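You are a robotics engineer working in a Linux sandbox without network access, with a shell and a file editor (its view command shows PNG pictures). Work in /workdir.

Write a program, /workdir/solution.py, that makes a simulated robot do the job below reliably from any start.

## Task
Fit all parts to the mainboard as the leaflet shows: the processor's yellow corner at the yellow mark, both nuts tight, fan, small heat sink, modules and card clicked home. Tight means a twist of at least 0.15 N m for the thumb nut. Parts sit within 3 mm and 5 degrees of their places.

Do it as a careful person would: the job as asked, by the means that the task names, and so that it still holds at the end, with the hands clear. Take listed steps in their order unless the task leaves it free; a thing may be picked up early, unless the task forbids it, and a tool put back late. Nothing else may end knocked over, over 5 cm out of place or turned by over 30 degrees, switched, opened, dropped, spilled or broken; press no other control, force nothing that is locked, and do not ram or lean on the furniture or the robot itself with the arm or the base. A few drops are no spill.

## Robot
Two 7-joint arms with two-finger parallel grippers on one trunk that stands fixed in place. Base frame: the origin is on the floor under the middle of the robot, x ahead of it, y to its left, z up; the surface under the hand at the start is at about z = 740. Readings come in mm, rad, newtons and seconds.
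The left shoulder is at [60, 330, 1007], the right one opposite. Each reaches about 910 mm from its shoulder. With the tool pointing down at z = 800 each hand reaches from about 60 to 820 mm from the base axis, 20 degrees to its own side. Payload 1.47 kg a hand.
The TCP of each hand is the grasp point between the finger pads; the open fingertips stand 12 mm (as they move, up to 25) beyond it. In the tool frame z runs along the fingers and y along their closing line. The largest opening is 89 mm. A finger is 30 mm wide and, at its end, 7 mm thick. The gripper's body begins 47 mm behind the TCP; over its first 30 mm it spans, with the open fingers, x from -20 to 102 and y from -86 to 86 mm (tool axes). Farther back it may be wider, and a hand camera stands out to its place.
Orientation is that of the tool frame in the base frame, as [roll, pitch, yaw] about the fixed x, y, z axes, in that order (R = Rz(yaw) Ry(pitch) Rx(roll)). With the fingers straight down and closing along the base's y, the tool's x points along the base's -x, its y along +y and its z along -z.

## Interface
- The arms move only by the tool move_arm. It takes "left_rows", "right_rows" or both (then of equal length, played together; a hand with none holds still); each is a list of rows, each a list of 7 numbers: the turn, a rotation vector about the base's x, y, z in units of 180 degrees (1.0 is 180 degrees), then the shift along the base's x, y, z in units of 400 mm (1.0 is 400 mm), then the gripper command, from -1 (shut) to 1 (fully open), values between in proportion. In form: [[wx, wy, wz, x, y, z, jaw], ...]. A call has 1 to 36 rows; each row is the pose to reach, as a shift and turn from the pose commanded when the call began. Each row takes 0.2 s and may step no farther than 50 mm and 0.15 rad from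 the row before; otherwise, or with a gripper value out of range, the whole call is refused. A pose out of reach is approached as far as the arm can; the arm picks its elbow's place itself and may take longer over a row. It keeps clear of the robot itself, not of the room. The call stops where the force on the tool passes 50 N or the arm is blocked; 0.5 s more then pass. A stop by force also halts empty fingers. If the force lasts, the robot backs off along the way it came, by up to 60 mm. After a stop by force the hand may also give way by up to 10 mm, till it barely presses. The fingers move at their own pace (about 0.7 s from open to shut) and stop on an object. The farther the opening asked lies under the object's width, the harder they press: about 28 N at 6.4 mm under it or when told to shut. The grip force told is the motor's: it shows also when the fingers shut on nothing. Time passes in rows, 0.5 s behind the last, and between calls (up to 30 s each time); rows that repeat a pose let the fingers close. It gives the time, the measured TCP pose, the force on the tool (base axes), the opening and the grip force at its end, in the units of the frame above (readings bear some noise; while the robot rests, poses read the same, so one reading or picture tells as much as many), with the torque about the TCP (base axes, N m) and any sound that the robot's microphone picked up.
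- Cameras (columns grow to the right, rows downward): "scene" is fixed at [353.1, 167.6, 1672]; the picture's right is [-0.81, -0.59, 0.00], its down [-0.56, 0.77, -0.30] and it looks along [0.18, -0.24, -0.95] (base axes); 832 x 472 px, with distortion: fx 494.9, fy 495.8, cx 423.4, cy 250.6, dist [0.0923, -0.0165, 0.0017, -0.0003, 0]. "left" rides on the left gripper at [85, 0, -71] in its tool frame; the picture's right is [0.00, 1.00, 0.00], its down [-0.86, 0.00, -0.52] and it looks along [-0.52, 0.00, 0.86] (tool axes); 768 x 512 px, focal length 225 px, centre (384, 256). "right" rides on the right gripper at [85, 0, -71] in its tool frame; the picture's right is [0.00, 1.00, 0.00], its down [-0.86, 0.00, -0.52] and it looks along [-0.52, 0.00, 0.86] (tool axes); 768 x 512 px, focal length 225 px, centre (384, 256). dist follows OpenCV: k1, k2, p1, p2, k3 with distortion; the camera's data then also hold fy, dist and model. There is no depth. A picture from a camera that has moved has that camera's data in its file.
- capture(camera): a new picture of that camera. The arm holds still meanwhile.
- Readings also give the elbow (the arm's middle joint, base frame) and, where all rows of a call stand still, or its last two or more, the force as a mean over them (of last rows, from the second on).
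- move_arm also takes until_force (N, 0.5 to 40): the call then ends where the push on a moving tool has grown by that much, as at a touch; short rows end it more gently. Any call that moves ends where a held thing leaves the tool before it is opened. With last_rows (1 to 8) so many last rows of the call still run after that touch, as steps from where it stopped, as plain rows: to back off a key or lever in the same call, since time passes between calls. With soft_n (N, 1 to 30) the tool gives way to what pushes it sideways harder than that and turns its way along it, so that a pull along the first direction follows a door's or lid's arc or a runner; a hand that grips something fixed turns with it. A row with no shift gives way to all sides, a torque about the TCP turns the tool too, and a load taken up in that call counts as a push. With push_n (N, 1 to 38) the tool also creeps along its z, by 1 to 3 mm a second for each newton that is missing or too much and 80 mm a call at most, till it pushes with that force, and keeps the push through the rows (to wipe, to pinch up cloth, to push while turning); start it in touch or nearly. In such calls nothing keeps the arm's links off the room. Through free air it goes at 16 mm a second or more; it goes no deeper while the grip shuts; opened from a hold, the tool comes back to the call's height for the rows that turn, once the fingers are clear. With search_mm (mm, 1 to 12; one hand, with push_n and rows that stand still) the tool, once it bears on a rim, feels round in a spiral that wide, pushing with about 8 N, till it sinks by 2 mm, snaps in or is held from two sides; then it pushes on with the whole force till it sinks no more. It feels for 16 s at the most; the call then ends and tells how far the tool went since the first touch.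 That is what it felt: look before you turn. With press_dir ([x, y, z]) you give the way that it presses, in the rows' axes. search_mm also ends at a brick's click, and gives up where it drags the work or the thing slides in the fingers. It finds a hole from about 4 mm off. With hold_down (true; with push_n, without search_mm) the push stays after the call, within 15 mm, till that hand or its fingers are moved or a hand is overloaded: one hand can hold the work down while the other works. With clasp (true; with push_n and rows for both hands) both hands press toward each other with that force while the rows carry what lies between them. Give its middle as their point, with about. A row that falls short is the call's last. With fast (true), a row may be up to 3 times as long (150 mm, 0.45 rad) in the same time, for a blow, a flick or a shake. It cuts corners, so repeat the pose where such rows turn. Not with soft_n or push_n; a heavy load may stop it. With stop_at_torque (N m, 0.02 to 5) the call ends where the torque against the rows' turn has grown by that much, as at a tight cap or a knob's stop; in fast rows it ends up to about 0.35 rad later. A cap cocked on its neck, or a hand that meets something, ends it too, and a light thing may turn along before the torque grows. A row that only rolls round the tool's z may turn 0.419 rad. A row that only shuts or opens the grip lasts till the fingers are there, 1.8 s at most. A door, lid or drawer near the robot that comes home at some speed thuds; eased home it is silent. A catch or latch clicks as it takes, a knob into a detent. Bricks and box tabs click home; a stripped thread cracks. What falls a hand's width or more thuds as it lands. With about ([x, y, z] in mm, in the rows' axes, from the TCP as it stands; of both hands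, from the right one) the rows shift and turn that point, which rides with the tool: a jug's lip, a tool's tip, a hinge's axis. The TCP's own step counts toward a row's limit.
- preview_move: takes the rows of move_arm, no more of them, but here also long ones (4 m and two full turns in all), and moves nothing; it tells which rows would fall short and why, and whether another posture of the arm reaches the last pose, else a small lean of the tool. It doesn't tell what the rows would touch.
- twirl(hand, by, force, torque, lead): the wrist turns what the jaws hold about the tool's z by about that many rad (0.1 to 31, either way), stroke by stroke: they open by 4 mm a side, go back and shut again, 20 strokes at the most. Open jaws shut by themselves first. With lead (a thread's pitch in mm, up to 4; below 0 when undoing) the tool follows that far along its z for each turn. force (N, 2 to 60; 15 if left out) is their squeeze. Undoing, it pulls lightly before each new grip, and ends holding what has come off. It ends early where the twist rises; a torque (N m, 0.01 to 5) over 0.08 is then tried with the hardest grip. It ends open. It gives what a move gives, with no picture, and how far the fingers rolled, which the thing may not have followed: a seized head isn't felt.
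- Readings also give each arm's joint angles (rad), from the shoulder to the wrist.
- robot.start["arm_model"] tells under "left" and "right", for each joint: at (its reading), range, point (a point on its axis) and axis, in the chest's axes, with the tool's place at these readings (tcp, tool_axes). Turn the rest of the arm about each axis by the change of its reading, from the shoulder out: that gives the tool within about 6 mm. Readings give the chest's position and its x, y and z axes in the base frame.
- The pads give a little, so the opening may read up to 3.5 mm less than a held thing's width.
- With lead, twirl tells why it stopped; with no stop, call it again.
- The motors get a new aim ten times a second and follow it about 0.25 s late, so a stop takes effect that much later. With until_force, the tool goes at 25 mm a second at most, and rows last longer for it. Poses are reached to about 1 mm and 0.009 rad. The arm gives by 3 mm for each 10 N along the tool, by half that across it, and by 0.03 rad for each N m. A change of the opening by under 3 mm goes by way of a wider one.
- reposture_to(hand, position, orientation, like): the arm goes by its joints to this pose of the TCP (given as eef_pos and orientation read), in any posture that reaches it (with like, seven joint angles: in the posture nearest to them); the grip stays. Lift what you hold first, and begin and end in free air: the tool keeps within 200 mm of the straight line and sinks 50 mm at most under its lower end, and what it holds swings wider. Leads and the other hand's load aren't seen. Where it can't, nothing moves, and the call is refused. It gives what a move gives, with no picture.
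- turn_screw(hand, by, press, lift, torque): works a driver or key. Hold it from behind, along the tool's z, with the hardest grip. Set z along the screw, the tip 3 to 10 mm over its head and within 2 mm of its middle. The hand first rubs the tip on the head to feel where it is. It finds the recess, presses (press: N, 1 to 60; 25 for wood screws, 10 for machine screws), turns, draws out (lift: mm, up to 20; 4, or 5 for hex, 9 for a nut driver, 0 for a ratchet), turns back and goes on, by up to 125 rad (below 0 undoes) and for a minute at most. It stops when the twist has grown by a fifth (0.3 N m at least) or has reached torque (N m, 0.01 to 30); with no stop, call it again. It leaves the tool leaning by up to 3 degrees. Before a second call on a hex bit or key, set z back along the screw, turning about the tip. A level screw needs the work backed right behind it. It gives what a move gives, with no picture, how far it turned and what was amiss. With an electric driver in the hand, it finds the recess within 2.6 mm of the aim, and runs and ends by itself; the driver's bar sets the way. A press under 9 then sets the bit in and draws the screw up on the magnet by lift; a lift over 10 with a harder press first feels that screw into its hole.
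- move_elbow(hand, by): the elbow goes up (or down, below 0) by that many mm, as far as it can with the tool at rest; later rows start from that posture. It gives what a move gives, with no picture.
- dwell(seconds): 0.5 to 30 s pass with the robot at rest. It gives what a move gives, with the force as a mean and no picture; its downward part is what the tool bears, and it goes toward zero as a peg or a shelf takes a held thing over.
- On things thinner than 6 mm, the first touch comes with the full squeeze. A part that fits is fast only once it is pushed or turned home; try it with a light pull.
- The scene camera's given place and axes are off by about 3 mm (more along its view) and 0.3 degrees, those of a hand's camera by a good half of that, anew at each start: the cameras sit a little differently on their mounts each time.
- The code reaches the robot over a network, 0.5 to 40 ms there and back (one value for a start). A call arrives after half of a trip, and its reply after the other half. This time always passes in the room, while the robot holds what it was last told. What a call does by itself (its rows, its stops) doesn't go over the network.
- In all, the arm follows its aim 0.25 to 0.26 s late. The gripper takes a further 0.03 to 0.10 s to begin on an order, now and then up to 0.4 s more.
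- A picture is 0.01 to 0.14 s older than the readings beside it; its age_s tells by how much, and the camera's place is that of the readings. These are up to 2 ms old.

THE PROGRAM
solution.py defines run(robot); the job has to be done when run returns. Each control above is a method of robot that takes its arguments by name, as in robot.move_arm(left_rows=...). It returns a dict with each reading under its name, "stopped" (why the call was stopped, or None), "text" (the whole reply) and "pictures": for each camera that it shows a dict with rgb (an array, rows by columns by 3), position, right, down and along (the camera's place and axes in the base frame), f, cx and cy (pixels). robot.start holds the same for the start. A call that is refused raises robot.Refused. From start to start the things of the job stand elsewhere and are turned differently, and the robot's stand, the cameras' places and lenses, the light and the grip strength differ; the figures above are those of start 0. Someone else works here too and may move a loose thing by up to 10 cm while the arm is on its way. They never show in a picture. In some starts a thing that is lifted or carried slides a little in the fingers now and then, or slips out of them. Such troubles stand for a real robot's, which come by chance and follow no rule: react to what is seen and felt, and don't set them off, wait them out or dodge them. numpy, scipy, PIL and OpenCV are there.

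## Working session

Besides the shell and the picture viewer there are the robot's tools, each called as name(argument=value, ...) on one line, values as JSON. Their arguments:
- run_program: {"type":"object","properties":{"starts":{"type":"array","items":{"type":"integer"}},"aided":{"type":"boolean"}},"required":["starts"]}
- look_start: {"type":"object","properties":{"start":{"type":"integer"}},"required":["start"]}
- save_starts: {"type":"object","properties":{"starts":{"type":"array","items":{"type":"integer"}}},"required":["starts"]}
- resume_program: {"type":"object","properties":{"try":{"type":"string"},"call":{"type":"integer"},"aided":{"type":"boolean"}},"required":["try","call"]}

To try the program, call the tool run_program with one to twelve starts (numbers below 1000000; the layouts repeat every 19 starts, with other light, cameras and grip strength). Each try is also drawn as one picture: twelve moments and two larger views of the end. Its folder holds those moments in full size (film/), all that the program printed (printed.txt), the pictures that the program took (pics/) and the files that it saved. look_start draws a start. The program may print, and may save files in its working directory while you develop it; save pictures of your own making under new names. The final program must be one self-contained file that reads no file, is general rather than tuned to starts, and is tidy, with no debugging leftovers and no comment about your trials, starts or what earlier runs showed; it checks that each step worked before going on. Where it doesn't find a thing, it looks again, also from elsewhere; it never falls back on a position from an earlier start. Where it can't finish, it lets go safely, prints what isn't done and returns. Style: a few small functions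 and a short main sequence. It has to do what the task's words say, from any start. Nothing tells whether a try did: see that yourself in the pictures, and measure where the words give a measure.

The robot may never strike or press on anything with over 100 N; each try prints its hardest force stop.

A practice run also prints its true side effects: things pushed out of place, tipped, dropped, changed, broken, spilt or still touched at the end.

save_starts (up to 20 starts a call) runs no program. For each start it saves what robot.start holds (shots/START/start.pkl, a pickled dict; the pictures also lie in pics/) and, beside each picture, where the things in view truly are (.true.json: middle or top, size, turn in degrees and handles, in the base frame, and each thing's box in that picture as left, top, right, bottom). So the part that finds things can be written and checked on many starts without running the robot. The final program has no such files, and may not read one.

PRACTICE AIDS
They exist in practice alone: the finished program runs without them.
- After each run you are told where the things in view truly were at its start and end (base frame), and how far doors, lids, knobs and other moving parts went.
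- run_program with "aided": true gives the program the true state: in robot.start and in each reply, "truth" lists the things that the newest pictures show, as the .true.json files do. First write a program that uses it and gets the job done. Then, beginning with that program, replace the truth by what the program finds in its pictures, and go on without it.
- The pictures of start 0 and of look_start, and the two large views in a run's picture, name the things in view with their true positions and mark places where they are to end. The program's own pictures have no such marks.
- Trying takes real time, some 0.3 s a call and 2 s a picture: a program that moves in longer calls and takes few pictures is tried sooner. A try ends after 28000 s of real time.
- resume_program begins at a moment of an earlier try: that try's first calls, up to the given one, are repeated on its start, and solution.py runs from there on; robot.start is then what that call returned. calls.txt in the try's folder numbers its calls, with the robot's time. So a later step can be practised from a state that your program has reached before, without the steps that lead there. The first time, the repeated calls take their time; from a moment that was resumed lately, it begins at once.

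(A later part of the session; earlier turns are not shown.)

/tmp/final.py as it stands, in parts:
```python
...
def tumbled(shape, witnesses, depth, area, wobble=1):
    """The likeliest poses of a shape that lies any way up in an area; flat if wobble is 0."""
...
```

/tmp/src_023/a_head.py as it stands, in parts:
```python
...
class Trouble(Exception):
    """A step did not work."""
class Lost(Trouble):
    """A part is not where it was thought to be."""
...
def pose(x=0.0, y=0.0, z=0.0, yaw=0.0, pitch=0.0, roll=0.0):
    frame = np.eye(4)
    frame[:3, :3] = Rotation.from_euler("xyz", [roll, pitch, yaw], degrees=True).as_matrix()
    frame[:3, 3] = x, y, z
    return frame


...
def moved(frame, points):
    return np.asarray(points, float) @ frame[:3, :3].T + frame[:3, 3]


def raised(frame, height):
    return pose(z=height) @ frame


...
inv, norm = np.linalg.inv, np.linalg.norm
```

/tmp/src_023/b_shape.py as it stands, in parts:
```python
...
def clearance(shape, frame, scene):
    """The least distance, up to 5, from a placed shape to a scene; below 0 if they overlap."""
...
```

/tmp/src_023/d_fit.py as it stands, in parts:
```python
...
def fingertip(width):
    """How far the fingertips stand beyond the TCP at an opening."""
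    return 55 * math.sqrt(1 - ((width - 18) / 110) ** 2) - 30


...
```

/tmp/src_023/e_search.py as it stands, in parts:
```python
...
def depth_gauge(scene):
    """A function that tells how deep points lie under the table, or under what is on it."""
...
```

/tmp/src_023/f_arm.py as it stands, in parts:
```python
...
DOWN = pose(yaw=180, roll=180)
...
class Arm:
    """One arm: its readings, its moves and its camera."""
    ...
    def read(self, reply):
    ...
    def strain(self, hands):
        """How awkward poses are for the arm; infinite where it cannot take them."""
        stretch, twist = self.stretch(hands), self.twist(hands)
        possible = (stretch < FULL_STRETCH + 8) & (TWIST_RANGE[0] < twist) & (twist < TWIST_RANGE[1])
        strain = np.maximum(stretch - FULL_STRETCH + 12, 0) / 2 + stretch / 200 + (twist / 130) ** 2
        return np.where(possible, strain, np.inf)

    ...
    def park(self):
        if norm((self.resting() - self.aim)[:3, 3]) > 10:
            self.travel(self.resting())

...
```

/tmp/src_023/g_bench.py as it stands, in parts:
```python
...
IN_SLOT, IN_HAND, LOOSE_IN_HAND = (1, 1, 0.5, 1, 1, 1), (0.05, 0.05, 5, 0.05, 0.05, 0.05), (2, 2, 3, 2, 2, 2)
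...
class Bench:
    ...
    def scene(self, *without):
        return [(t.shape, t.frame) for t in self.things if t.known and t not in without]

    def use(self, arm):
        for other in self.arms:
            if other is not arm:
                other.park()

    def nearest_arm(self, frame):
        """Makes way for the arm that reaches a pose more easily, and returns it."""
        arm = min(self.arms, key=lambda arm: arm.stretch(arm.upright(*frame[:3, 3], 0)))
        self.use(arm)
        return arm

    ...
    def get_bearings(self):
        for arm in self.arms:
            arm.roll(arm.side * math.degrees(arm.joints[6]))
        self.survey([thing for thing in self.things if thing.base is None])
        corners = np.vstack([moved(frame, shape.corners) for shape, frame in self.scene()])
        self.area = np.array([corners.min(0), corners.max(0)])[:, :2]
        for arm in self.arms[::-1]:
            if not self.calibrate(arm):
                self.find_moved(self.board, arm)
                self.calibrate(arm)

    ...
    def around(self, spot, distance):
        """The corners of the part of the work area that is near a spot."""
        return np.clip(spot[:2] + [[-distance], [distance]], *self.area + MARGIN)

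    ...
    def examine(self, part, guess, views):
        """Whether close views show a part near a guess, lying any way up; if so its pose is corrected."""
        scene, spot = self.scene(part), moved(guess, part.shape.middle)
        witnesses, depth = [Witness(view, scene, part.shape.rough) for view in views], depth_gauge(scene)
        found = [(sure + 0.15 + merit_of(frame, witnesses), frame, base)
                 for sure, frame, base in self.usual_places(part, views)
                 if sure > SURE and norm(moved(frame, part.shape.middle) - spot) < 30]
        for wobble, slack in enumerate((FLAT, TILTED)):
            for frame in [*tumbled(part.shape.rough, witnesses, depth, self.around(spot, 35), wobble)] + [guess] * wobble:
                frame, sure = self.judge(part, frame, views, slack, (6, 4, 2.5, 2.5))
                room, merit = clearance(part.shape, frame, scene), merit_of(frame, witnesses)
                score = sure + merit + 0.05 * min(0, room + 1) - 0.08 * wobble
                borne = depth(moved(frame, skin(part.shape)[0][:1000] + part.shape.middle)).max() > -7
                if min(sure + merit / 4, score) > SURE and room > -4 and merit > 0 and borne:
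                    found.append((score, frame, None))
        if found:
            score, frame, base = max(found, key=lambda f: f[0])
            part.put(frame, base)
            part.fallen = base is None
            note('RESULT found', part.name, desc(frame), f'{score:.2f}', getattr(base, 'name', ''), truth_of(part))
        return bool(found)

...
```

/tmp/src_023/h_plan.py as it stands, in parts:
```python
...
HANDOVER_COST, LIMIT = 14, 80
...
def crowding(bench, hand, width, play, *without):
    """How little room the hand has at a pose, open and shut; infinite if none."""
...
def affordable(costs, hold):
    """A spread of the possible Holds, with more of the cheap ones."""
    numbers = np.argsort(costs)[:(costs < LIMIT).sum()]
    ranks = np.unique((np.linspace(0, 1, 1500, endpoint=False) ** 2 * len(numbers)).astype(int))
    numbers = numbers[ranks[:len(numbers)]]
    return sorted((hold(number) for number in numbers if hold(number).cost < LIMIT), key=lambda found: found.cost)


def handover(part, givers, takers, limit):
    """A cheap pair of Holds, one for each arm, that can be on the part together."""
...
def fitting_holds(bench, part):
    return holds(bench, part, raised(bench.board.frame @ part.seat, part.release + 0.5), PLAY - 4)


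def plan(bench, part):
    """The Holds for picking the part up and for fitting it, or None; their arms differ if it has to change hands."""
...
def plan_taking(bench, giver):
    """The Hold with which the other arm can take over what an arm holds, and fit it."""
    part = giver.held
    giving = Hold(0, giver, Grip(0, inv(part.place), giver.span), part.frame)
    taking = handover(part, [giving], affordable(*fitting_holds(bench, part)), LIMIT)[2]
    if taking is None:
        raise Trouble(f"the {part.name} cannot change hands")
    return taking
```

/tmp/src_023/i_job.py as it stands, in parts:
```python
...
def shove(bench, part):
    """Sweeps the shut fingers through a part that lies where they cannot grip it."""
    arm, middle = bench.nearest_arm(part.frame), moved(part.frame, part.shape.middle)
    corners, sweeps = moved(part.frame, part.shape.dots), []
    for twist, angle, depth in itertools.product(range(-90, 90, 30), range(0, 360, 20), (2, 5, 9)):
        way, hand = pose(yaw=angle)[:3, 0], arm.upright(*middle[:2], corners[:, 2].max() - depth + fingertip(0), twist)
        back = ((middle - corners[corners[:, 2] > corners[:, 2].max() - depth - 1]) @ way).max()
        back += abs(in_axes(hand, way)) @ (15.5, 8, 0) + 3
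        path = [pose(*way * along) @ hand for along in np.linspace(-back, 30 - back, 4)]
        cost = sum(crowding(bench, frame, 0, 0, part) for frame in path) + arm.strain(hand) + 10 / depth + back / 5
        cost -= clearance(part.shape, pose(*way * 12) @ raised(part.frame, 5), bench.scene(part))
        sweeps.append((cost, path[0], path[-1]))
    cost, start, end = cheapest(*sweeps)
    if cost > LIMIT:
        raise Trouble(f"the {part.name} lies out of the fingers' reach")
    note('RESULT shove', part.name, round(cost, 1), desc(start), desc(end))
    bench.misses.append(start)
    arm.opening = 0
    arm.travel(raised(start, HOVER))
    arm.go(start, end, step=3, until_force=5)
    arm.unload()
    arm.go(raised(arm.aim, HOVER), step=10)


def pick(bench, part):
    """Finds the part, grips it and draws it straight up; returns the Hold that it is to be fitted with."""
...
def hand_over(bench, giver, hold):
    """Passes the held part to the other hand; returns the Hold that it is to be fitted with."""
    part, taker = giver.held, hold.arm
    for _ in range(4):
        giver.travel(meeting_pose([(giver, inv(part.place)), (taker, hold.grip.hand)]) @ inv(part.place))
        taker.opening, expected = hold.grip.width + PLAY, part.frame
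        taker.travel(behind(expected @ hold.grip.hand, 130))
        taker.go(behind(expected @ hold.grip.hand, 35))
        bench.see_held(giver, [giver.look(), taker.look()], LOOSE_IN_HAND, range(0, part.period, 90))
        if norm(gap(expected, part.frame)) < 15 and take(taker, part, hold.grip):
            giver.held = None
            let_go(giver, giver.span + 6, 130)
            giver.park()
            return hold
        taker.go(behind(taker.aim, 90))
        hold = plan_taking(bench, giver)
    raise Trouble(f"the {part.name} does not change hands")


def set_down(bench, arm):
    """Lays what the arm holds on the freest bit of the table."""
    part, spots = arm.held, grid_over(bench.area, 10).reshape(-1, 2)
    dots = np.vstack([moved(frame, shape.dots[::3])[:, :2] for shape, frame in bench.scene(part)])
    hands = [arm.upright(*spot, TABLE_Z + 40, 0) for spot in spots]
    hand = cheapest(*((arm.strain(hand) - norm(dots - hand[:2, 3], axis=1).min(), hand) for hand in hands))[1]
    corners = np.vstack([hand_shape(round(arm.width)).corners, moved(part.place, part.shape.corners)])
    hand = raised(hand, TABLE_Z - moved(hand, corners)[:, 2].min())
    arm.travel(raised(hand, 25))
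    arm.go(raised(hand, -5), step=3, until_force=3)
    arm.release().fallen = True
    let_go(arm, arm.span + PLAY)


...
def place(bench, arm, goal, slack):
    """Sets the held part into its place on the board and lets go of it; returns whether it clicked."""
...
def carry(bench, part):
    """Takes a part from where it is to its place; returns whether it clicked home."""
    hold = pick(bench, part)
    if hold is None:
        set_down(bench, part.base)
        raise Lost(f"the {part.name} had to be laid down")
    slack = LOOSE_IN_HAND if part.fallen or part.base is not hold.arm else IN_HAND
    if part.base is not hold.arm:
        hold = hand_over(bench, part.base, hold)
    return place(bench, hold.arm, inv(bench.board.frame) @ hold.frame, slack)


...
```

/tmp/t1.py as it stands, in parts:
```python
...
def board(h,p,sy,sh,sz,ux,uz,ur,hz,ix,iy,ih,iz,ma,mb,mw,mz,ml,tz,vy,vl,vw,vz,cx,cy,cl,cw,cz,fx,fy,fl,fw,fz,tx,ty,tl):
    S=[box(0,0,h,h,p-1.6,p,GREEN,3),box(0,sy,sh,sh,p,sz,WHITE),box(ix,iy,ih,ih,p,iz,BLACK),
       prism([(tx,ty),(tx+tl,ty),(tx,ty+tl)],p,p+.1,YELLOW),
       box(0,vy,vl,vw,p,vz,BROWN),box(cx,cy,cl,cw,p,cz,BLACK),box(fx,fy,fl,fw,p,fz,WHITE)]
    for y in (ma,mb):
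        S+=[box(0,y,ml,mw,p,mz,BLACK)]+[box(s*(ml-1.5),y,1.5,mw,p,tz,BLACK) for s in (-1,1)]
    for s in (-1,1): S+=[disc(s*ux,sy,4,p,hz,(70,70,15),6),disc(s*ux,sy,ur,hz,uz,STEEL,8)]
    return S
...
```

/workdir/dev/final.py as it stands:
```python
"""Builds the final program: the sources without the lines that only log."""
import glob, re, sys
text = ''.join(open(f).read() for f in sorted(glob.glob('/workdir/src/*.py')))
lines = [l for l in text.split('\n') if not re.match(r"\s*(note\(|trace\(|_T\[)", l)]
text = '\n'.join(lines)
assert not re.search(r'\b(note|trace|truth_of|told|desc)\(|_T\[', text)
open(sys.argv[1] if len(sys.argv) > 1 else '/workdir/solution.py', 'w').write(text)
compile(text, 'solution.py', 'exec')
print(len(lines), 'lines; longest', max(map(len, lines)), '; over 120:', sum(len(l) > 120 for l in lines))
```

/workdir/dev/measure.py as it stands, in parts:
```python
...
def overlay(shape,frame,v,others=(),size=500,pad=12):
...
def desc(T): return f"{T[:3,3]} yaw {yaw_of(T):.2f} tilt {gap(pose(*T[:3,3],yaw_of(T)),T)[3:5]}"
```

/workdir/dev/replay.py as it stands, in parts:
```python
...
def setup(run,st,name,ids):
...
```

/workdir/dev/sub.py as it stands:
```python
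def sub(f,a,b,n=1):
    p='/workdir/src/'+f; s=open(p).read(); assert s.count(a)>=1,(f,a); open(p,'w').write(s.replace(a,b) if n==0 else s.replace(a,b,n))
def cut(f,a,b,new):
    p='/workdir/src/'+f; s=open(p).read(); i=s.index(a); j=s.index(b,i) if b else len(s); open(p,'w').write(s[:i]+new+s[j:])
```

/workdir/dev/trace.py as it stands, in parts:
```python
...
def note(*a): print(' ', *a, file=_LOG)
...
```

```bash
cd /workdir; cat > /tmp/e.py <<'EOF'
exec(open('/workdir/dev/sub.py').read())
sub('i_job.py','''    """Sweeps the shut fingers through a part that lies where they cannot grip it."""
    arm, middle = bench.nearest_arm(part.frame), moved(part.frame, part.shape.middle)
    corners, sweeps = moved(part.frame, part.shape.dots), []
''','''    """Sweeps a part that lies where the fingers cannot grip it toward open ground."""
    arm, middle = bench.nearest_arm(part.frame), moved(part.frame, part.shape.middle)
    corners, sweeps = moved(part.frame, part.shape.dots), []
    hindrances = bench.dots(part)[bench.dots(part)[:, 2] > middle[2], :2]
''')
sub('i_job.py','''        sweeps.append((cost, path[0], path[-1]))''','''        cost -= norm(hindrances - (middle + 25 * way)[:2], axis=1).min(initial=30) / 2
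        sweeps.append((cost, path[0], path[-1]))''')
sub('i_job.py','''    dots = np.vstack([moved(frame, shape.dots[::3])[:, :2] for shape, frame in bench.scene(part)])
''','''    dots = bench.dots(part)[::3, :2]
''')
sub('g_bench.py','''    def use(self, arm):''','''    def dots(self, *without):
        return np.vstack([moved(frame, shape.dots) for shape, frame in self.scene(*without)])

    def use(self, arm):''')
sub('g_bench.py','''        corners = np.vstack([moved(frame, shape.corners) for shape, frame in self.scene()])
        self.area = np.array([corners.min(0), corners.max(0)])[:, :2]
''','''        self.area = np.array([self.dots().min(0), self.dots().max(0)])[:, :2]
''')
sub('i_job.py','''    """Passes the held part to the other hand; returns the Hold that it is to be fitted with."""
    part, taker = giver.held, hold.arm
    for _ in range(4):''','''    """Passes the held part to the other hand; returns the Hold that it is to be fitted with, or None."""
    part, taker = giver.held, hold.arm
    for _ in range(3):''')
sub('i_job.py','''        hold = plan_taking(bench, giver)
    raise Trouble(f"the {part.name} does not change hands")
''','''        hold = plan_taking(bench, giver)
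        if hold is None:
            break
    taker.park()
''')
sub('h_plan.py','''    """The Hold with which the other arm can take over what an arm holds, and fit it."""''','''    """The Hold with which the other arm can take over what an arm holds and fit it, or None."""''')
cut('h_plan.py','    taking = handover(part, [giving]',None,'''    return handover(part, [giving], affordable(*fitting_holds(bench, part)), LIMIT)[2]
''')
cut('i_job.py','    hold = pick(bench, part)\n','    return place(bench, hold.arm','''    hold, picker = pick(bench, part), part.base
    if hold and hold.arm is not picker:
        hold = hand_over(bench, picker, hold)
    if hold is None:
        set_down(bench, picker)
        raise Lost(f"the {part.name} had to be laid down")
    slack = LOOSE_IN_HAND if part.fallen or hold.arm is not picker else IN_HAND
''')
EOF
python3 /tmp/e.py; cat > /tmp/t.py <<'EOF'
import sys; sys.argv=['x']; __name__='x'
exec(open('/workdir/dev/replay.py').read())
b,part,vs,t=setup(23,157,'first thumb nut',[32,33,34])
print(b.examine(part,pose(577,-80,750)@pose(*-part.shape.middle),vs))
print('on board',desc(inv(b.board.frame)@part.frame), moved(inv(b.board.frame)@part.frame,part.shape.middle), t)
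class Stop(Exception): pass
def tr(s,g): raise Stop
Arm.travel=tr; Arm.park=lambda s:None
t0=time.time(); print(plan(b,part)[0] is None, time.time()-t0)
try: shove(b,part)
except Stop: pass
print(time.time()-t0)
Image.fromarray(np.hstack([overlay(part.shape,part.frame,v,b.scene(part),pad=60) for v in vs])).save('/tmp/o.png')
EOF
export OMP_NUM_THREADS=1; python3 /tmp/t.py | tail -8
```

```text
  judge first thumb nut [575.4 -79.2 736.1] yaw 0.1 tilt [-1.  -3.2] moved [-1.6  0.8  2.4 -1.  -3.2  0.1] edges 0.06 like 0.18
  RESULT found first thumb nut [576.9 -79.9 761.6] yaw -52.2 tilt [-66.2  36.8] 0.75  
True
on board [43.5 24.9 21.6] yaw 46.5 tilt [-66.2  36.8] [42.84 40.59 25.8 ] {'name': 'thumb nut', 'centre': [593.0, -82.0, 765.0], 'size': [22.0, 22.0, 33.0], 'yaw': -70.0, 'tilt': 77, 'foot_top_z': [747.0, 782.0]}
  plan first thumb nut 80.0
True 7.469093322753906
  RESULT shove first thumb nut 8.8 [626.9 -94.1 795.6] yaw -155.0 tilt [  0. 180.] [598.7 -83.9 795.6] yaw -155.0 tilt [  0. 180.]
9.928181648254395
```

View /tmp/o.png

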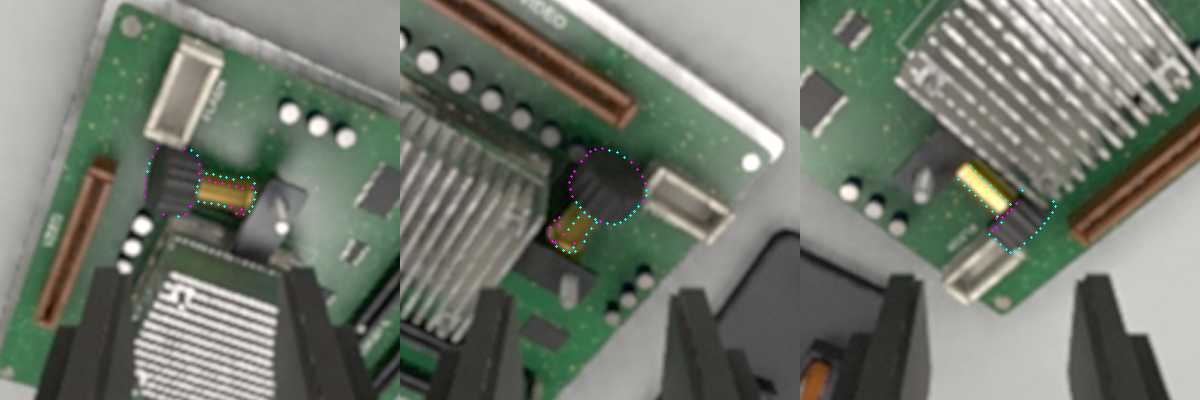

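```bash
cd /workdir; cat > /tmp/e.py <<'EOF'
exec(open('/workdir/dev/sub.py').read())
sub('i_job.py','''    corners, sweeps = moved(part.frame, part.shape.dots), []
    hindrances = bench.dots(part)[bench.dots(part)[:, 2] > middle[2], :2]
''','''    corners, covered, sweeps = moved(part.frame, part.shape.dots), depth_gauge(bench.scene(part)), []
''')
sub('i_job.py','''        cost -= clearance(part.shape, pose(*way * 12) @ raised(part.frame, 5), bench.scene(part))
        cost -= norm(hindrances - (middle + 25 * way)[:2], axis=1).min(initial=30) / 2
''','''        cost += sum(3 * np.clip(covered(corners + way * along), 0, 6).mean() for along in (10, 20, 35))
        if cost < 99: note('sweep', twist, angle, depth, round(cost, 1))
''')
sub('i_job.py','''    dots = bench.dots(part)[::3, :2]
''','''    dots = np.vstack([moved(frame, shape.dots[::3])[:, :2] for shape, frame in bench.scene(part)])
''')
EOF
python3 /tmp/e.py; cp /tmp/src_023/g_bench.py src/g_bench.py
export OMP_NUM_THREADS=1; python3 /tmp/t.py > /tmp/out.txt; grep sweep /tmp/out.txt | sort -k5 -n | head -12;  grep -c sweep /tmp/out.txt; tail -2 /tmp/out.txt; sed -i "/note('sweep'/d" src/i_job.py
```

```text
  sweep 0 200 5 20.2
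  sweep 0 200 9 20.3
  sweep 30 180 9 21.6
  sweep 0 180 9 21.8
  sweep 30 180 5 22.2
  sweep 0 180 5 22.4
  sweep 0 160 9 22.7
  sweep 30 160 9 22.8
  sweep -60 160 9 22.9
  sweep 0 160 5 23.2
  sweep 0 200 2 23.2
  sweep 30 160 5 23.3
62
  RESULT shove first thumb nut 20.2 [625.3 -69.7 799.6] yaw -155.0 tilt [  0. 180.] [597.1 -79.9 799.6] yaw -155.0 tilt [  0. 180.]
9.687548875808716
```

```bash
cd /workdir; cat > /tmp/e.py <<'EOF'
exec(open('/workdir/dev/sub.py').read())
cut('i_job.py','    for twist, angle, depth in itertools','    cost, start, end = cheapest','''    for angle, turn, aside, depth in itertools.product(range(0, 360, 15), range(0, 360, 90), (-7, 0, 7), (2, 5, 9)):
        way, height = pose(yaw=angle)[:3, 0], corners[:, 2].max() - depth
        hand = pose(*middle[:2], height + fingertip(0), angle) @ pose(y=aside, yaw=turn) @ DOWN
        back = ((middle - corners[corners[:, 2] > height - 1]) @ way).max() + (18.5 if turn % 180 == 0 else 11)
        path = [pose(*way * along) @ hand for along in np.linspace(-back, 30 - back, 4)]
        cost = sum(crowding(bench, frame, 0, 0, part) for frame in path) + arm.strain(hand) + 10 / depth + back / 5
        cost += abs(aside) / 3 + sum(3 * np.clip(covered(corners + way * along), 0, 6).mean() for along in (10, 20, 35))
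        if cost < 99: note('sweep', angle, turn, aside, depth, round(cost, 1))
        sweeps.append((cost, path[0], path[-1]))
''')
EOF
python3 /tmp/e.py
export OMP_NUM_THREADS=1; python3 /tmp/t.py > /tmp/out.txt; grep sweep /tmp/out.txt | sort -k6 -n | head -12;  grep sweep /tmp/out.txt | awk '{print $2}' | uniq -c | tr '\n' ' '; tail -2 /tmp/out.txt; sed -i "/note('sweep'/d" src/i_job.py
```

```text
  sweep 345 270 -7 5 8.6
  sweep 0 270 -7 5 8.8
  sweep 0 90 -7 5 9.3
  sweep 345 90 -7 5 9.5
  sweep 15 270 -7 5 9.6
  sweep 0 270 -7 9 9.8
  sweep 15 90 -7 5 9.8
  sweep 0 90 -7 9 10.3
  sweep 30 180 -7 5 11.4
  sweep 0 270 0 5 11.5
  sweep 345 270 -7 2 11.6
  sweep 0 270 -7 2 11.8
     10 0       4 15       4 30       6 45       4 60       4 90       8 105      12 120      12 135      18 150      15 165      18 180      12 195      11 210       6 225       4 240       4 345   RESULT shove first thumb nut 8.6 [582.9 -86.3 799.6] yaw -105.0 tilt [  0. 180.] [611.9 -94.1 799.6] yaw -105.0 tilt [  0. 180.]
13.540030479431152
```

```bash
cd /workdir; python3 dev/final.py; python3 -m pyflakes solution.py 2>&1 | head; df -h /workdir | tail -1; du -sh runs
```

```text
1627 lines; longest 122 ; over 120: 1
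python3.13: No module named pyflakes
/dev/vda        252G  4.6G   77G   6% /
3.0G	runs
```

```bash
cd /workdir; awk 'length>120' solution.py; cat > /tmp/e.py <<'EOF'
exec(open('/workdir/dev/sub.py').read())
sub('g_bench.py','''            for frame in [*tumbled(part.shape.rough, witnesses, depth, self.around(spot, 35), wobble)] + [guess] * wobble:
''','''            frames = tumbled(part.shape.rough, witnesses, depth, self.around(spot, 35), wobble)
            for frame in [*frames] + [guess] * wobble:
''')
EOF
python3 /tmp/e.py; python3 dev/final.py
```

```text
            for frame in [*tumbled(part.shape.rough, witnesses, depth, self.around(spot, 35), wobble)] + [guess] * wobble:
1628 lines; longest 120 ; over 120: 0
```

run_program(starts=[164,165,166,167,168,169,170,171,172,173,174,175])

```text
start 164: the program ran to its end; ended at 825 s after 568 calls; force stops 0; side effects: none; picture: runs/024_start164/film.png
truly, at the start (base frame, mm): mainboard middle [566.0, -16.0, 762.0], turned -90.0 degrees; processor middle [457.0, -175.0, 761.0], turned -78.0 degrees; large heat sink middle [676.0, -199.0, 755.0], turned -92.0 degrees; clock cell middle [508.0, -162.0, 758.0], turned -78.0 degrees; thumb nut middle [460.0, -230.0, 764.0], turned -78.0 degrees; thumb nut middle [505.0, -220.0, 764.0], turned -78.0 degrees; processor fan middle [732.0, 124.0, 747.0], turned 153.0 degrees; small heat sink middle [736.0, 17.0, 749.0], turned -45.0 degrees; flash module middle [558.0, -179.0, 767.0], turned -78.0 degrees; video card middle [521.0, 105.0, 777.0], turned -3.0 degrees; memory module middle [525.0, 178.0, 764.0], turned -3.0 degrees; memory module middle [523.0, 143.0, 764.0], turned -3.0 degrees; parts holder middle [505.0, -190.0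, 751.0], turned -78.0 degrees; card holder middle [523.0, 144.0, 749.0], turned -93.0 degrees; blue lead middle [468.0, -373.0, 742.0]; blue plug middle [591.0, -334.0, 746.0], turned -90.0 degrees
truly, at the end (base frame, mm): mainboard middle [564.0, -14.0, 762.0], turned -89.0 degrees; large heat sink middle [581.0, -13.0, 782.0], turned -89.0 degrees; clock cell middle [622.0, 55.0, 766.0], turned -89.0 degrees; thumb nut middle [581.0, 36.0, 789.0], turned -2.0 degrees; thumb nut middle [583.0, -64.0, 790.0], turned 149.0 degrees; processor fan middle [581.0, -12.0, 800.0], turned -90.0 degrees; small heat sink middle [548.0, 52.0, 766.0], turned 1.0 degrees; flash module middle [623.0, -81.0, 776.0], turned -89.0 degrees; video card middle [634.0, -13.0, 786.0], turned -89.0 degrees; memory module middle [497.0, -15.0, 773.0], turned -89.0 degrees; memory module middle [521.0, -15.0, 774.0], turned -89.0 degrees; blue lead middle [468.0, -373.0, 742.0]; parts holder middle [506.0, -189.0, 751.0], turned -78.0 degrees; blue plug middle [591.0, -334.0, 746.0], turned -90.0 degrees; red lead middle [467.0, -487.0, 742.0]; blue plug middle [591.0, -412.0, 746.0], turned -90.0 degrees

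start 165: the program ran to its end; ended at 764 s after 539 calls; force stops 0; side effects: none; picture: runs/024_start165/film.png
truly, at the start (base frame, mm): mainboard middle [550.0, -37.0, 762.0], turned -94.0 degrees; processor middle [499.0, -203.0, 761.0], turned -82.0 degrees; large heat sink middle [712.0, -212.0, 755.0], turned 175.0 degrees; clock cell middle [550.0, -194.0, 758.0], turned -82.0 degrees; thumb nut middle [498.0, -257.0, 764.0], turned -82.0 degrees; thumb nut middle [544.0, -251.0, 764.0], turned -82.0 degrees; processor fan middle [730.0, 156.0, 747.0], turned 87.0 degrees; small heat sink middle [605.0, 147.0, 749.0], turned -134.0 degrees; flash module middle [599.0, -213.0, 767.0], turned -82.0 degrees; video card middle [465.0, 106.0, 777.0], turned 5.0 degrees; memory module middle [460.0, 179.0, 764.0], turned 5.0 degrees; memory module middle [462.0, 144.0, 764.0], turned 5.0 degrees; parts holder middle [546.0, -221.0, 751.0], turned -82.0 degrees; card holder middle [462.0, 144.0, 749.0], turned -85.0 degrees; blue plug middle [591.0, -334.0, 746.0], turned -90.0 degrees; blue lead middle [468.0, -373.0, 742.0]
truly, at the end (base frame, mm): mainboard middle [549.0, -37.0, 762.0], turned -93.0 degrees; large heat sink middle [566.0, -38.0, 782.0], turned -93.0 degrees; clock cell middle [611.0, 28.0, 766.0], turned -93.0 degrees; thumb nut middle [570.0, 12.0, 789.0], turned -50.0 degrees; thumb nut middle [564.0, -88.0, 790.0], turned -162.0 degrees; processor fan middle [566.0, -38.0, 799.0], turned 176.0 degrees; small heat sink middle [538.0, 30.0, 766.0], turned -94.0 degrees; flash module middle [603.0, -108.0, 776.0], turned -94.0 degrees; video card middle [618.0, -41.0, 786.0], turned -94.0 degrees; memory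 module middle [483.0, -33.0, 773.0], turned -93.0 degrees; memory module middle [507.0, -34.0, 773.0], turned -93.0 degrees; blue lead middle [468.0, -373.0, 742.0]; large red button middle [508.0, 410.0, 755.0], turned -90.0 degrees; large blue button middle [508.0, 470.0, 755.0], turned -90.0 degrees; parts holder middle [546.0, -221.0, 751.0], turned -83.0 degrees; large green button middle [568.0, 410.0, 755.0], turned -90.0 degrees

start 166: the program ran to its end; ended at 830 s after 574 calls; force stops 0; side effects: none; picture: runs/024_start166/film.png
truly, at the start (base frame, mm): mainboard middle [582.0, 8.0, 762.0], turned -89.0 degrees; processor middle [461.0, -139.0, 761.0], turned -94.0 degrees; large heat sink middle [712.0, -128.0, 755.0], turned -178.0 degrees; clock cell middle [513.0, -140.0, 758.0], turned -94.0 degrees; thumb nut middle [450.0, -193.0, 764.0], turned -94.0 degrees; thumb nut middle [495.0, -195.0, 764.0], turned -94.0 degrees; processor fan middle [630.0, 191.0, 747.0], turned -52.0 degrees; small heat sink middle [737.0, 21.0, 749.0], turned -42.0 degrees; flash module middle [557.0, -169.0, 767.0], turned -94.0 degrees; video card middle [455.0, 155.0, 777.0], turned -10.0 degrees; memory module middle [467.0, 226.0, 764.0], turned -10.0 degrees; memory module middle [462.0, 192.0, 764.0], turned -10.0 degrees; card holder middle [462.0, 192.0, 749.0], turned -100.0 degrees; large red button middle [508.0, 460.0, 755.0], turned -90.0 degrees; large green button middle [568.0, 460.0, 755.0], turned -90.0 degrees; parts holder middle [503.0, -166.0, 751.0], turned -94.0 degrees
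truly, at the end (base frame, mm): mainboard middle [582.0, 7.0, 762.0], turned -89.0 degrees; large heat sink middle [600.0, 8.0, 782.0], turned -89.0 degrees; clock cell middle [639.0, 76.0, 766.0], turned -89.0 degrees; thumb nut middle [599.0, 57.0, 789.0], turned 71.0 degrees; thumb nut middle [601.0, -43.0, 790.0], turned 94.0 degrees; processor fan middle [600.0, 9.0, 799.0], turned 1.0 degrees; small heat sink middle [566.0, 73.0, 766.0], turned 1.0 degrees; flash module middle [641.0, -60.0, 776.0], turned -89.0 degrees; video card middle [651.0, 8.0, 786.0], turned -89.0 degrees; memory module middle [515.0, 6.0, 773.0], turned -89.0 degrees; memory module middle [539.0, 6.0, 773.0], turned -89.0 degrees; blue lead middle [468.0, -323.0, 742.0]; red lead middle [467.0, -437.0, 742.0]; card holder middle [462.0, 191.0, 749.0], turned -99.0 degrees; blue plug middle [591.0, -284.0, 746.0], turned -90.0 degrees; parts holder middle [503.0, -166.0, 751.0], turned -94.0 degrees

start 167: the program ran to its end; ended at 754 s after 531 calls; force stops 0; side effects: none; picture: runs/024_start167/film.png
truly, at the start (base frame, mm): mainboard middle [553.0, -38.0, 762.0], turned -86.0 degrees; processor middle [426.0, -197.0, 761.0], turned -108.0 degrees; large heat sink middle [658.0, -251.0, 755.0], turned -34.0 degrees; clock cell middle [476.0, -211.0, 758.0], turned -108.0 degrees; thumb nut middle [402.0, -246.0, 764.0], turned -108.0 degrees; thumb nut middle [446.0, -260.0, 764.0], turned -108.0 degrees; processor fan middle [705.0, 161.0, 747.0], turned 82.0 degrees; small heat sink middle [689.0, 45.0, 749.0], turned 43.0 degrees; flash module middle [512.0, -250.0, 767.0], turned -108.0 degrees; video card middle [465.0, 90.0, 777.0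], turned 3.0 degrees; memory module middle [460.0, 163.0, 764.0], turned 3.0 degrees; memory module middle [463.0, 128.0, 764.0], turned 3.0 degrees; card holder middle [462.0, 128.0, 749.0], turned -87.0 degrees; parts holder middle [460.0, -234.0, 751.0], turned -108.0 degrees; blue lead middle [468.0, -373.0, 742.0]; blue plug middle [591.0, -334.0, 746.0], turned -90.0 degrees
truly, at the end (base frame, mm): mainboard middle [550.0, -35.0, 762.0], turned -86.0 degrees; large heat sink middle [568.0, -33.0, 782.0], turned 94.0 degrees; clock cell middle [603.0, 37.0, 766.0], turned -85.0 degrees; thumb nut middle [565.0, 16.0, 789.0], turned 7.0 degrees; thumb nut middle [572.0, -84.0, 790.0], turned 117.0 degrees; processor fan middle [567.0, -33.0, 800.0], turned -176.0 degrees; small heat sink middle [530.0, 29.0, 766.0], turned 95.0 degrees; flash module middle [613.0, -99.0, 777.0], turned -86.0 degrees; video card middle [620.0, -30.0, 786.0], turned -85.0 degrees; memory module middle [484.0, -40.0, 774.0], turned -86.0 degrees; memory module middle [508.0, -39.0, 773.0], turned -86.0 degrees; blue lead middle [468.0, -373.0, 742.0]; parts holder middle [460.0, -233.0, 751.0], turned -108.0 degrees; large red button middle [508.0, 410.0, 755.0], turned -90.0 degrees; large green button middle [568.0, 410.0, 755.0], turned -90.0 degrees; blue plug middle [591.0, -334.0, 746.0], turned -90.0 degrees

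start 168: the program ran to its end; ended at 900 s after 631 calls; force stops 0; side effects: none; picture: runs/024_start168/film.png
truly, at the start (base frame, mm): mainboard middle [589.0, 20.0, 762.0], turned -95.0 degrees; processor middle [436.0, -131.0, 761.0], turned -104.0 degrees; large heat sink middle [673.0, -196.0, 755.0], turned 168.0 degrees; clock cell middle [487.0, -142.0, 758.0], turned -104.0 degrees; thumb nut middle [415.0, -181.0, 764.0], turned -104.0 degrees; thumb nut middle [460.0, -192.0, 764.0], turned -104.0 degrees; processor fan middle [682.0, 162.0, 747.0], turned 80.0 degrees; small heat sink middle [617.0, 186.0, 749.0], turned -164.0 degrees; flash module middle [525.0, -178.0, 767.0], turned -104.0 degrees; video card middle [484.0, 157.0, 777.0], turned 1.0 degrees; memory module middle [483.0, 230.0, 764.0], turned 1.0 degrees; memory module middle [483.0, 195.0, 764.0], turned 1.0 degrees; card holder middle [483.0, 196.0, 749.0], turned -89.0 degrees; parts holder middle [473.0, -165.0, 751.0], turned -104.0 degrees; blue lead middle [468.0, -323.0, 742.0]; blue plug middle [591.0, -284.0, 746.0], turned -90.0 degrees
truly, at the end (base frame, mm): mainboard middle [587.0, 23.0, 762.0], turned -94.0 degrees; large heat sink middle [604.0, 22.0, 782.0], turned 86.0 degrees; clock cell middle [649.0, 87.0, 766.0], turned -94.0 degrees; thumb nut middle [608.0, 72.0, 789.0], turned 3.0 degrees; thumb nut middle [601.0, -28.0, 790.0], turned 114.0 degrees; processor fan middle [604.0, 23.0, 800.0], turned 175.0 degrees; small heat sink middle [576.0, 90.0, 766.0], turned 176.0 degrees; flash module middle [640.0, -49.0, 776.0], turned -94.0 degrees; video card middle [656.0, 18.0, 786.0], turned -94.0 degrees; memory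 module middle [520.0, 27.0, 773.0], turned -94.0 degrees; memory module middle [544.0, 26.0, 773.0], turned -94.0 degrees; blue lead middle [468.0, -323.0, 742.0]; red lead middle [467.0, -437.0, 742.0]; card holder middle [483.0, 195.0, 749.0], turned -89.0 degrees; parts holder middle [473.0, -165.0, 751.0], turned -104.0 degrees; blue plug middle [591.0, -284.0, 746.0], turned -90.0 degrees
Looking again, because the fingers missed the large heat sink.

start 169: the program ran to its end; ended at 889 s after 659 calls; force stops 0; side effects: none; picture: runs/024_start169/film.png
truly, at the start (base frame, mm): mainboard middle [690.0, -32.0, 762.0], turned -91.0 degrees; processor middle [504.0, -207.0, 761.0], turned -90.0 degrees; large heat sink middle [810.0, -224.0, 755.0], turned 10.0 degrees; clock cell middle [556.0, -205.0, 758.0], turned -90.0 degrees; thumb nut middle [496.0, -261.0, 764.0], turned -90.0 degrees; thumb nut middle [542.0, -261.0, 764.0], turned -90.0 degrees; processor fan middle [744.0, 121.0, 747.0], turned -160.0 degrees; small heat sink middle [831.0, 13.0, 749.0], turned -109.0 degrees; flash module middle [602.0, -231.0, 767.0], turned -90.0 degrees; video card middle [556.0, 100.0, 777.0], turned -6.0 degrees; memory module middle [563.0, 172.0, 764.0], turned -6.0 degrees; memory module middle [559.0, 138.0, 764.0], turned -6.0 degrees; card holder middle [559.0, 138.0, 749.0], turned -96.0 degrees; large red button middle [608.0, 410.0, 755.0], turned -90.0 degrees; parts holder middle [548.0, -231.0, 751.0], turned -90.0 degrees; large green button middle [668.0, 410.0, 755.0], turned -90.0 degrees
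truly, at the end (base frame, mm): mainboard middle [689.0, -32.0, 762.0], turned -91.0 degrees; large heat sink middle [708.0, -32.0, 783.0], turned 89.0 degrees; clock cell middle [748.0, 36.0, 766.0], turned -91.0 degrees; thumb nut middle [708.0, 18.0, 789.0], turned 141.0 degrees; thumb nut middle [707.0, -82.0, 790.0], turned 136.0 degrees; processor fan middle [708.0, -32.0, 800.0], turned 179.0 degrees; small heat sink middle [676.0, 35.0, 766.0], turned -91.0 degrees; flash module middle [746.0, -100.0, 775.0], turned -91.0 degrees; video card middle [759.0, -32.0, 786.0], turned -91.0 degrees; memory module middle [622.0, -30.0, 773.0], turned -91.0 degrees; memory module middle [646.0, -31.0, 773.0], turned -91.0 degrees; parts holder middle [548.0, -230.0, 751.0], turned -90.0 degrees; blue lead middle [568.0, -373.0, 742.0]; large red button middle [608.0, 410.0, 755.0], turned -90.0 degrees; red lead middle [567.0, -487.0, 742.0]; card holder middle [560.0, 140.0, 749.0], turned -96.0 degrees
Looking again, because the fingers missed the first thumb nut.

start 170: the program ran to its end; ended at 869 s after 618 calls; force stops 0; side effects: none; picture: runs/024_start170/film.png
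truly, at the start (base frame, mm): mainboard middle [561.0, -38.0, 762.0], turned -91.0 degrees; processor middle [454.0, -224.0, 761.0], turned -70.0 degrees; large heat sink middle [719.0, -234.0, 755.0], turned -43.0 degrees; clock cell middle [502.0, -205.0, 758.0], turned -70.0 degrees; thumb nut middle [465.0, -278.0, 764.0], turned -70.0 degrees; thumb nut middle [508.0, -262.0, 764.0], turned -70.0 degrees; processor fan middle [723.0, 146.0, 747.0], turned 35.0 degrees; small heat sink middle [638.0, 106.0, 749.0], turned -59.0 degrees; flash module middle [554.0, -213.0, 767.0], turned -70.0 degrees; video card middle [504.0, 105.0, 777.0], turned -3.0 degrees; memory module middle [508.0, 178.0, 764.0], turned -3.0 degrees; memory module middle [506.0, 143.0, 764.0], turned -3.0 degrees; parts holder middle [504.0, -232.0, 751.0], turned -70.0 degrees; blue lead middle [468.0, -373.0, 742.0]; card holder middle [506.0, 143.0, 749.0], turned -93.0 degrees; blue plug middle [591.0, -334.0, 746.0], turned -90.0 degrees
truly, at the end (base frame, mm): mainboard middle [560.0, -37.0, 762.0], turned -91.0 degrees; large heat sink middle [579.0, -37.0, 782.0], turned 88.0 degrees; clock cell middle [620.0, 30.0, 767.0], turned -92.0 degrees; thumb nut middle [580.0, 12.0, 789.0], turned 55.0 degrees; thumb nut middle [577.0, -88.0, 789.0], turned -30.0 degrees; processor fan middle [579.0, -37.0, 799.0], turned -2.0 degrees; small heat sink middle [547.0, 29.0, 766.0], turned -1.0 degrees; flash module middle [616.0, -107.0, 776.0], turned 88.0 degrees; video card middle [630.0, -39.0, 786.0], turned -91.0 degrees; memory module middle [493.0, -35.0, 773.0], turned -92.0 degrees; memory module middle [517.0, -36.0, 773.0], turned -92.0 degrees; blue lead middle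 [468.0, -373.0, 742.0]; parts holder middle [504.0, -232.0, 751.0], turned -70.0 degrees; large green button middle [568.0, 410.0, 755.0], turned -90.0 degrees; red lead middle [467.0, -487.0, 742.0]; blue plug middle [591.0, -334.0, 746.0], turned -90.0 degrees
Looking again, because the processor slipped out of the fingers.

start 171: the program ran to its end; ended at 760 s after 563 calls; force stops 0; side effects: none; picture: runs/024_start171/film.png
truly, at the start (base frame, mm): mainboard middle [491.0, -30.0, 762.0], turned 9.0 degrees; processor middle [435.0, -230.0, 761.0], turned -73.0 degrees; large heat sink middle [653.0, -185.0, 755.0], turned -75.0 degrees; clock cell middle [484.0, -213.0, 758.0], turned -73.0 degrees; thumb nut middle [443.0, -284.0, 764.0], turned -73.0 degrees; thumb nut middle [487.0, -271.0, 764.0], turned -73.0 degrees; processor fan middle [725.0, 149.0, 747.0], turned -12.0 degrees; small heat sink middle [664.0, 62.0, 749.0], turned 154.0 degrees; flash module middle [536.0, -225.0, 767.0], turned -73.0 degrees; video card middle [485.0, 115.0, 777.0], turned -3.0 degrees; memory module middle [489.0, 188.0, 764.0], turned -3.0 degrees; memory module middle [487.0, 153.0, 764.0], turned -3.0 degrees; card holder middle [487.0, 154.0, 749.0], turned -93.0 degrees; large red button middle [508.0, 410.0, 755.0], turned -90.0 degrees; parts holder middle [484.0, -240.0, 751.0], turned -73.0 degrees; large green button middle [568.0, 410.0, 755.0], turned -90.0 degrees
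truly, at the end (base frame, mm): mainboard middle [490.0, -31.0, 762.0], turned 9.0 degrees; large heat sink middle [486.0, -13.0, 782.0], turned 8.0 degrees; clock cell middle [414.0, 15.0, 766.0], turned 9.0 degrees; thumb nut middle [438.0, -21.0, 789.0], turned -11.0 degrees; thumb nut middle [537.0, -5.0, 790.0], turned 167.0 degrees; processor fan middle [486.0, -14.0, 799.0], turned 98.0 degrees; small heat sink middle [428.0, -57.0, 766.0], turned 99.0 degrees; flash module middle [548.0, 37.0, 776.0], turned 9.0 degrees; video card middle [479.0, 38.0, 786.0], turned 9.0 degrees; memory module middle [501.0, -97.0, 773.0], turned 9.0 degrees; memory module middle [497.0, -72.0, 773.0], turned 9.0 degrees; blue lead middle [468.0, -373.0, 742.0]; parts holder middle [484.0, -241.0, 751.0], turned -73.0 degrees; blue plug middle [591.0, -334.0, 746.0], turned -90.0 degrees; red lead middle [467.0, -487.0, 742.0]; card holder middle [487.0, 153.0, 749.0], turned -92.0 degrees

start 172: the program ran to its end; ended at 1036 s after 673 calls; force stops 0; side effects: none; picture: runs/024_start172/film.png
truly, at the start (base frame, mm): mainboard middle [541.0, -25.0, 762.0], turned -87.0 degrees; processor middle [442.0, -175.0, 761.0], turned -111.0 degrees; large heat sink middle [664.0, -225.0, 755.0], turned -6.0 degrees; clock cell middle [491.0, -192.0, 758.0], turned -111.0 degrees; thumb nut middle [415.0, -223.0, 764.0], turned -111.0 degrees; thumb nut middle [458.0, -239.0, 764.0], turned -111.0 degrees; processor fan middle [665.0, 202.0, 747.0], turned -135.0 degrees; small heat sink middle [748.0, 8.0, 749.0], turned 121.0 degrees; flash module middle [524.0, -233.0, 767.0], turned -111.0 degrees; video card middle [526.0, 109.0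, 777.0], turned 5.0 degrees; memory module middle [519.0, 181.0, 764.0], turned 5.0 degrees; memory module middle [522.0, 147.0, 764.0], turned 5.0 degrees; parts holder middle [474.0, -213.0, 751.0], turned -111.0 degrees; card holder middle [522.0, 147.0, 749.0], turned -85.0 degrees; large red button middle [508.0, 410.0, 755.0], turned -90.0 degrees; large green button middle [568.0, 410.0, 755.0], turned -90.0 degrees
truly, at the end (base frame, mm): mainboard middle [541.0, -25.0, 762.0], turned -87.0 degrees; large heat sink middle [558.0, -24.0, 782.0], turned 93.0 degrees; clock cell middle [594.0, 46.0, 767.0], turned -86.0 degrees; thumb nut middle [556.0, 26.0, 789.0], turned 25.0 degrees; thumb nut middle [562.0, -74.0, 790.0], turned -170.0 degrees; processor fan middle [558.0, -24.0, 799.0], turned -87.0 degrees; small heat sink middle [522.0, 40.0, 766.0], turned -176.0 degrees; flash module middle [603.0, -90.0, 776.0], turned -86.0 degrees; video card middle [610.0, -21.0, 786.0], turned -87.0 degrees; memory module middle [473.0, -29.0, 773.0], turned -86.0 degrees; memory module middle [499.0, -28.0, 773.0], turned -87.0 degrees; blue lead middle [468.0, -373.0, 742.0]; parts holder middle [473.0, -214.0, 751.0], turned -111.0 degrees; large green button middle [568.0, 410.0, 755.0], turned -90.0 degrees; blue plug middle [591.0, -334.0, 746.0], turned -90.0 degrees; red lead middle [467.0, -487.0, 742.0]
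Looking again, because the processor slipped out of the fingers.
Looking again, because the processor is not home.

start 173: the program ran to its end; ended at 887 s after 598 calls; force stops 0; side effects: none; picture: runs/024_start173/film.png
truly, at the start (base frame, mm): mainboard middle [565.0, -25.0, 762.0], turned -95.0 degrees; processor middle [424.0, -167.0, 761.0], turned -95.0 degrees; large heat sink middle [636.0, -233.0, 755.0], turned -84.0 degrees; clock cell middle [476.0, -170.0, 758.0], turned -95.0 degrees; thumb nut middle [411.0, -220.0, 764.0], turned -95.0 degrees; thumb nut middle [457.0, -224.0, 764.0], turned -95.0 degrees; processor fan middle [717.0, 125.0, 747.0], turned -82.0 degrees; small heat sink middle [637.0, 175.0, 749.0], turned 163.0 degrees; flash module middle [519.0, -199.0, 767.0], turned -95.0 degrees; video card middle [509.0, 103.0, 777.0], turned 0.0 degrees; memory module middle [510.0, 176.0, 764.0], turned 0.0 degrees; memory module middle [510.0, 141.0, 764.0], turned 0.0 degrees; card holder middle [510.0, 141.0, 749.0], turned -90.0 degrees; parts holder middle [465.0, -195.0, 751.0], turned -95.0 degrees; blue lead middle [468.0, -373.0, 742.0]; blue plug middle [591.0, -334.0, 746.0], turned -90.0 degrees
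truly, at the end (base frame, mm): mainboard middle [564.0, -23.0, 762.0], turned -95.0 degrees; large heat sink middle [581.0, -23.0, 782.0], turned -95.0 degrees; clock cell middle [627.0, 41.0, 766.0], turned -94.0 degrees; thumb nut middle [586.0, 26.0, 789.0], turned -32.0 degrees; thumb nut middle [577.0, -74.0, 790.0], turned 90.0 degrees; processor fan middle [581.0, -22.0, 800.0], turned -5.0 degrees; small heat sink middle [554.0, 45.0, 766.0], turned -95.0 degrees; flash module middle [616.0, -95.0, 776.0], turned -95.0 degrees; video card middle [633.0, -28.0, 786.0], turned -95.0 degrees; memory module middle [497.0, -17.0, 773.0], turned -95.0 degrees; memory module middle [521.0, -19.0, 773.0], turned -95.0 degrees; blue lead middle [468.0, -373.0, 742.0]; large red button middle [508.0, 410.0, 755.0], turned -90.0 degrees; parts holder middle [463.0, -195.0, 751.0], turned -95.0 degrees; large blue button middle [508.0, 470.0, 755.0], turned -90.0 degrees; red lead middle [467.0, -487.0, 742.0]

start 174: the program ran to its end; ended at 859 s after 595 calls; force stops 0; side effects: none; picture: runs/024_start174/film.png
truly, at the start (base frame, mm): mainboard middle [622.0, -76.0, 762.0], turned -96.0 degrees; processor middle [482.0, -233.0, 761.0], turned -113.0 degrees; large heat sink middle [754.0, -252.0, 755.0], turned 47.0 degrees; clock cell middle [530.0, -252.0, 758.0], turned -113.0 degrees; thumb nut middle [453.0, -280.0, 764.0], turned -113.0 degrees; thumb nut middle [495.0, -298.0, 764.0], turned -113.0 degrees; processor fan middle [692.0, 77.0, 747.0], turned -149.0 degrees; small heat sink middle [770.0, 16.0, 749.0], turned 117.0 degrees; flash module middle [562.0, -294.0, 767.0], turned -113.0 degrees; video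 card middle [529.0, 61.0, 777.0], turned -8.0 degrees; memory module middle [539.0, 133.0, 764.0], turned -8.0 degrees; memory module middle [534.0, 99.0, 764.0], turned -8.0 degrees; card holder middle [534.0, 99.0, 749.0], turned -98.0 degrees; parts holder middle [513.0, -273.0, 751.0], turned -113.0 degrees; large red button middle [558.0, 360.0, 755.0], turned -90.0 degrees; blue lead middle [518.0, -423.0, 742.0]
truly, at the end (base frame, mm): mainboard middle [621.0, -77.0, 762.0], turned -96.0 degrees; large heat sink middle [639.0, -78.0, 782.0], turned 84.0 degrees; clock cell middle [686.0, -15.0, 766.0], turned -96.0 degrees; thumb nut middle [645.0, -29.0, 789.0], turned -1.0 degrees; thumb nut middle [634.0, -128.0, 790.0], turned 110.0 degrees; processor fan middle [639.0, -78.0, 800.0], turned 173.0 degrees; small heat sink middle [614.0, -10.0, 766.0], turned 84.0 degrees; flash module middle [671.0, -151.0, 776.0], turned -96.0 degrees; video card middle [691.0, -84.0, 786.0], turned -96.0 degrees; memory module middle [554.0, -69.0, 773.0], turned -96.0 degrees; memory module middle [580.0, -72.0, 773.0], turned -96.0 degrees; parts holder middle [511.0, -272.0, 751.0], turned -114.0 degrees; large red button middle [558.0, 360.0, 755.0], turned -90.0 degrees; blue lead middle [518.0, -423.0, 742.0]; large blue button middle [558.0, 420.0, 755.0], turned -90.0 degrees; large green button middle [618.0, 360.0, 755.0], turned -90.0 degrees

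start 175: the program ran to its end; ended at 883 s after 594 calls; force stops 0; side effects: none; picture: runs/024_start175/film.png
truly, at the start (base frame, mm): mainboard middle [544.0, 19.0, 762.0], turned -80.0 degrees; processor middle [448.0, -136.0, 761.0], turned -91.0 degrees; large heat sink middle [680.0, -174.0, 755.0], turned 3.0 degrees; clock cell middle [500.0, -135.0, 758.0], turned -91.0 degrees; thumb nut middle [439.0, -190.0, 764.0], turned -91.0 degrees; thumb nut middle [485.0, -191.0, 764.0], turned -91.0 degrees; processor fan middle [627.0, 181.0, 747.0], turned -25.0 degrees; small heat sink middle [721.0, 148.0, 749.0], turned -57.0 degrees; flash module middle [546.0, -163.0, 767.0], turned -91.0 degrees; video card middle [476.0, 162.0, 777.0], turned -4.0 degrees; memory module middle [481.0, 235.0, 764.0], turned -4.0 degrees; memory module middle [479.0, 200.0, 764.0], turned -4.0 degrees; parts holder middle [492.0, -161.0, 751.0], turned -91.0 degrees; card holder middle [479.0, 200.0, 749.0], turned -94.0 degrees; blue lead middle [468.0, -323.0, 742.0]; blue plug middle [591.0, -284.0, 746.0], turned -90.0 degrees
truly, at the end (base frame, mm): mainboard middle [544.0, 19.0, 762.0], turned -79.0 degrees; large heat sink middle [561.0, 23.0, 782.0], turned 100.0 degrees; clock cell middle [588.0, 97.0, 766.0], turned -80.0 degrees; thumb nut middle [552.0, 72.0, 789.0], turned -16.0 degrees; thumb nut middle [571.0, -27.0, 790.0], turned 82.0 degrees; processor fan middle [561.0, 23.0, 799.0], turned -80.0 degrees; small heat sink middle [517.0, 81.0, 766.0], turned 10.0 degrees; flash module middle [613.0, -37.0, 777.0], turned -80.0 degrees; video card middle [612.0, 32.0, 786.0], turned -80.0 degrees; memory module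 middle [478.0, 7.0, 774.0], turned -79.0 degrees; memory module middle [503.0, 12.0, 773.0], turned -80.0 degrees; blue lead middle [468.0, -323.0, 742.0]; red lead middle [467.0, -437.0, 742.0]; card holder middle [479.0, 201.0, 749.0], turned -94.0 degrees; parts holder middle [491.0, -161.0, 751.0], turned -91.0 degrees; blue plug middle [591.0, -284.0, 746.0], turned -90.0 degrees
Looking again, because the large heat sink slipped out of the fingers.
```

```bash
cd /workdir; cp solution.py /tmp/final_024.py; cp -r src /tmp/src_024; ls runs/024_start170 runs/024_start170/film; ls runs/024_start170/pics | wc -l; ls pics dev | head -80
```

```text
runs/024_start170:
calls.txt
film
film.png
pics
printed.txt
solution.py

runs/024_start170/film:
00_0s.png
01_34s.png
02_84s.png
03_117s.png
04_170s.png
05_218s.png
06_289s.png
07_363s.png
08_448s.png
09_553s.png
10_724s.png
11_869s.png
118
dev:
ba.py
build.sh
drops.py
drun.sh
dtest.py
ev.sh
final.py
geo.py
layouts.pkl
lib0.py
lib1.py
measure.py
mont.py
off.py
prof.py
replay.py
res.sh
sinks.py
slippy.py
sub.py
trace.py

pics:
```

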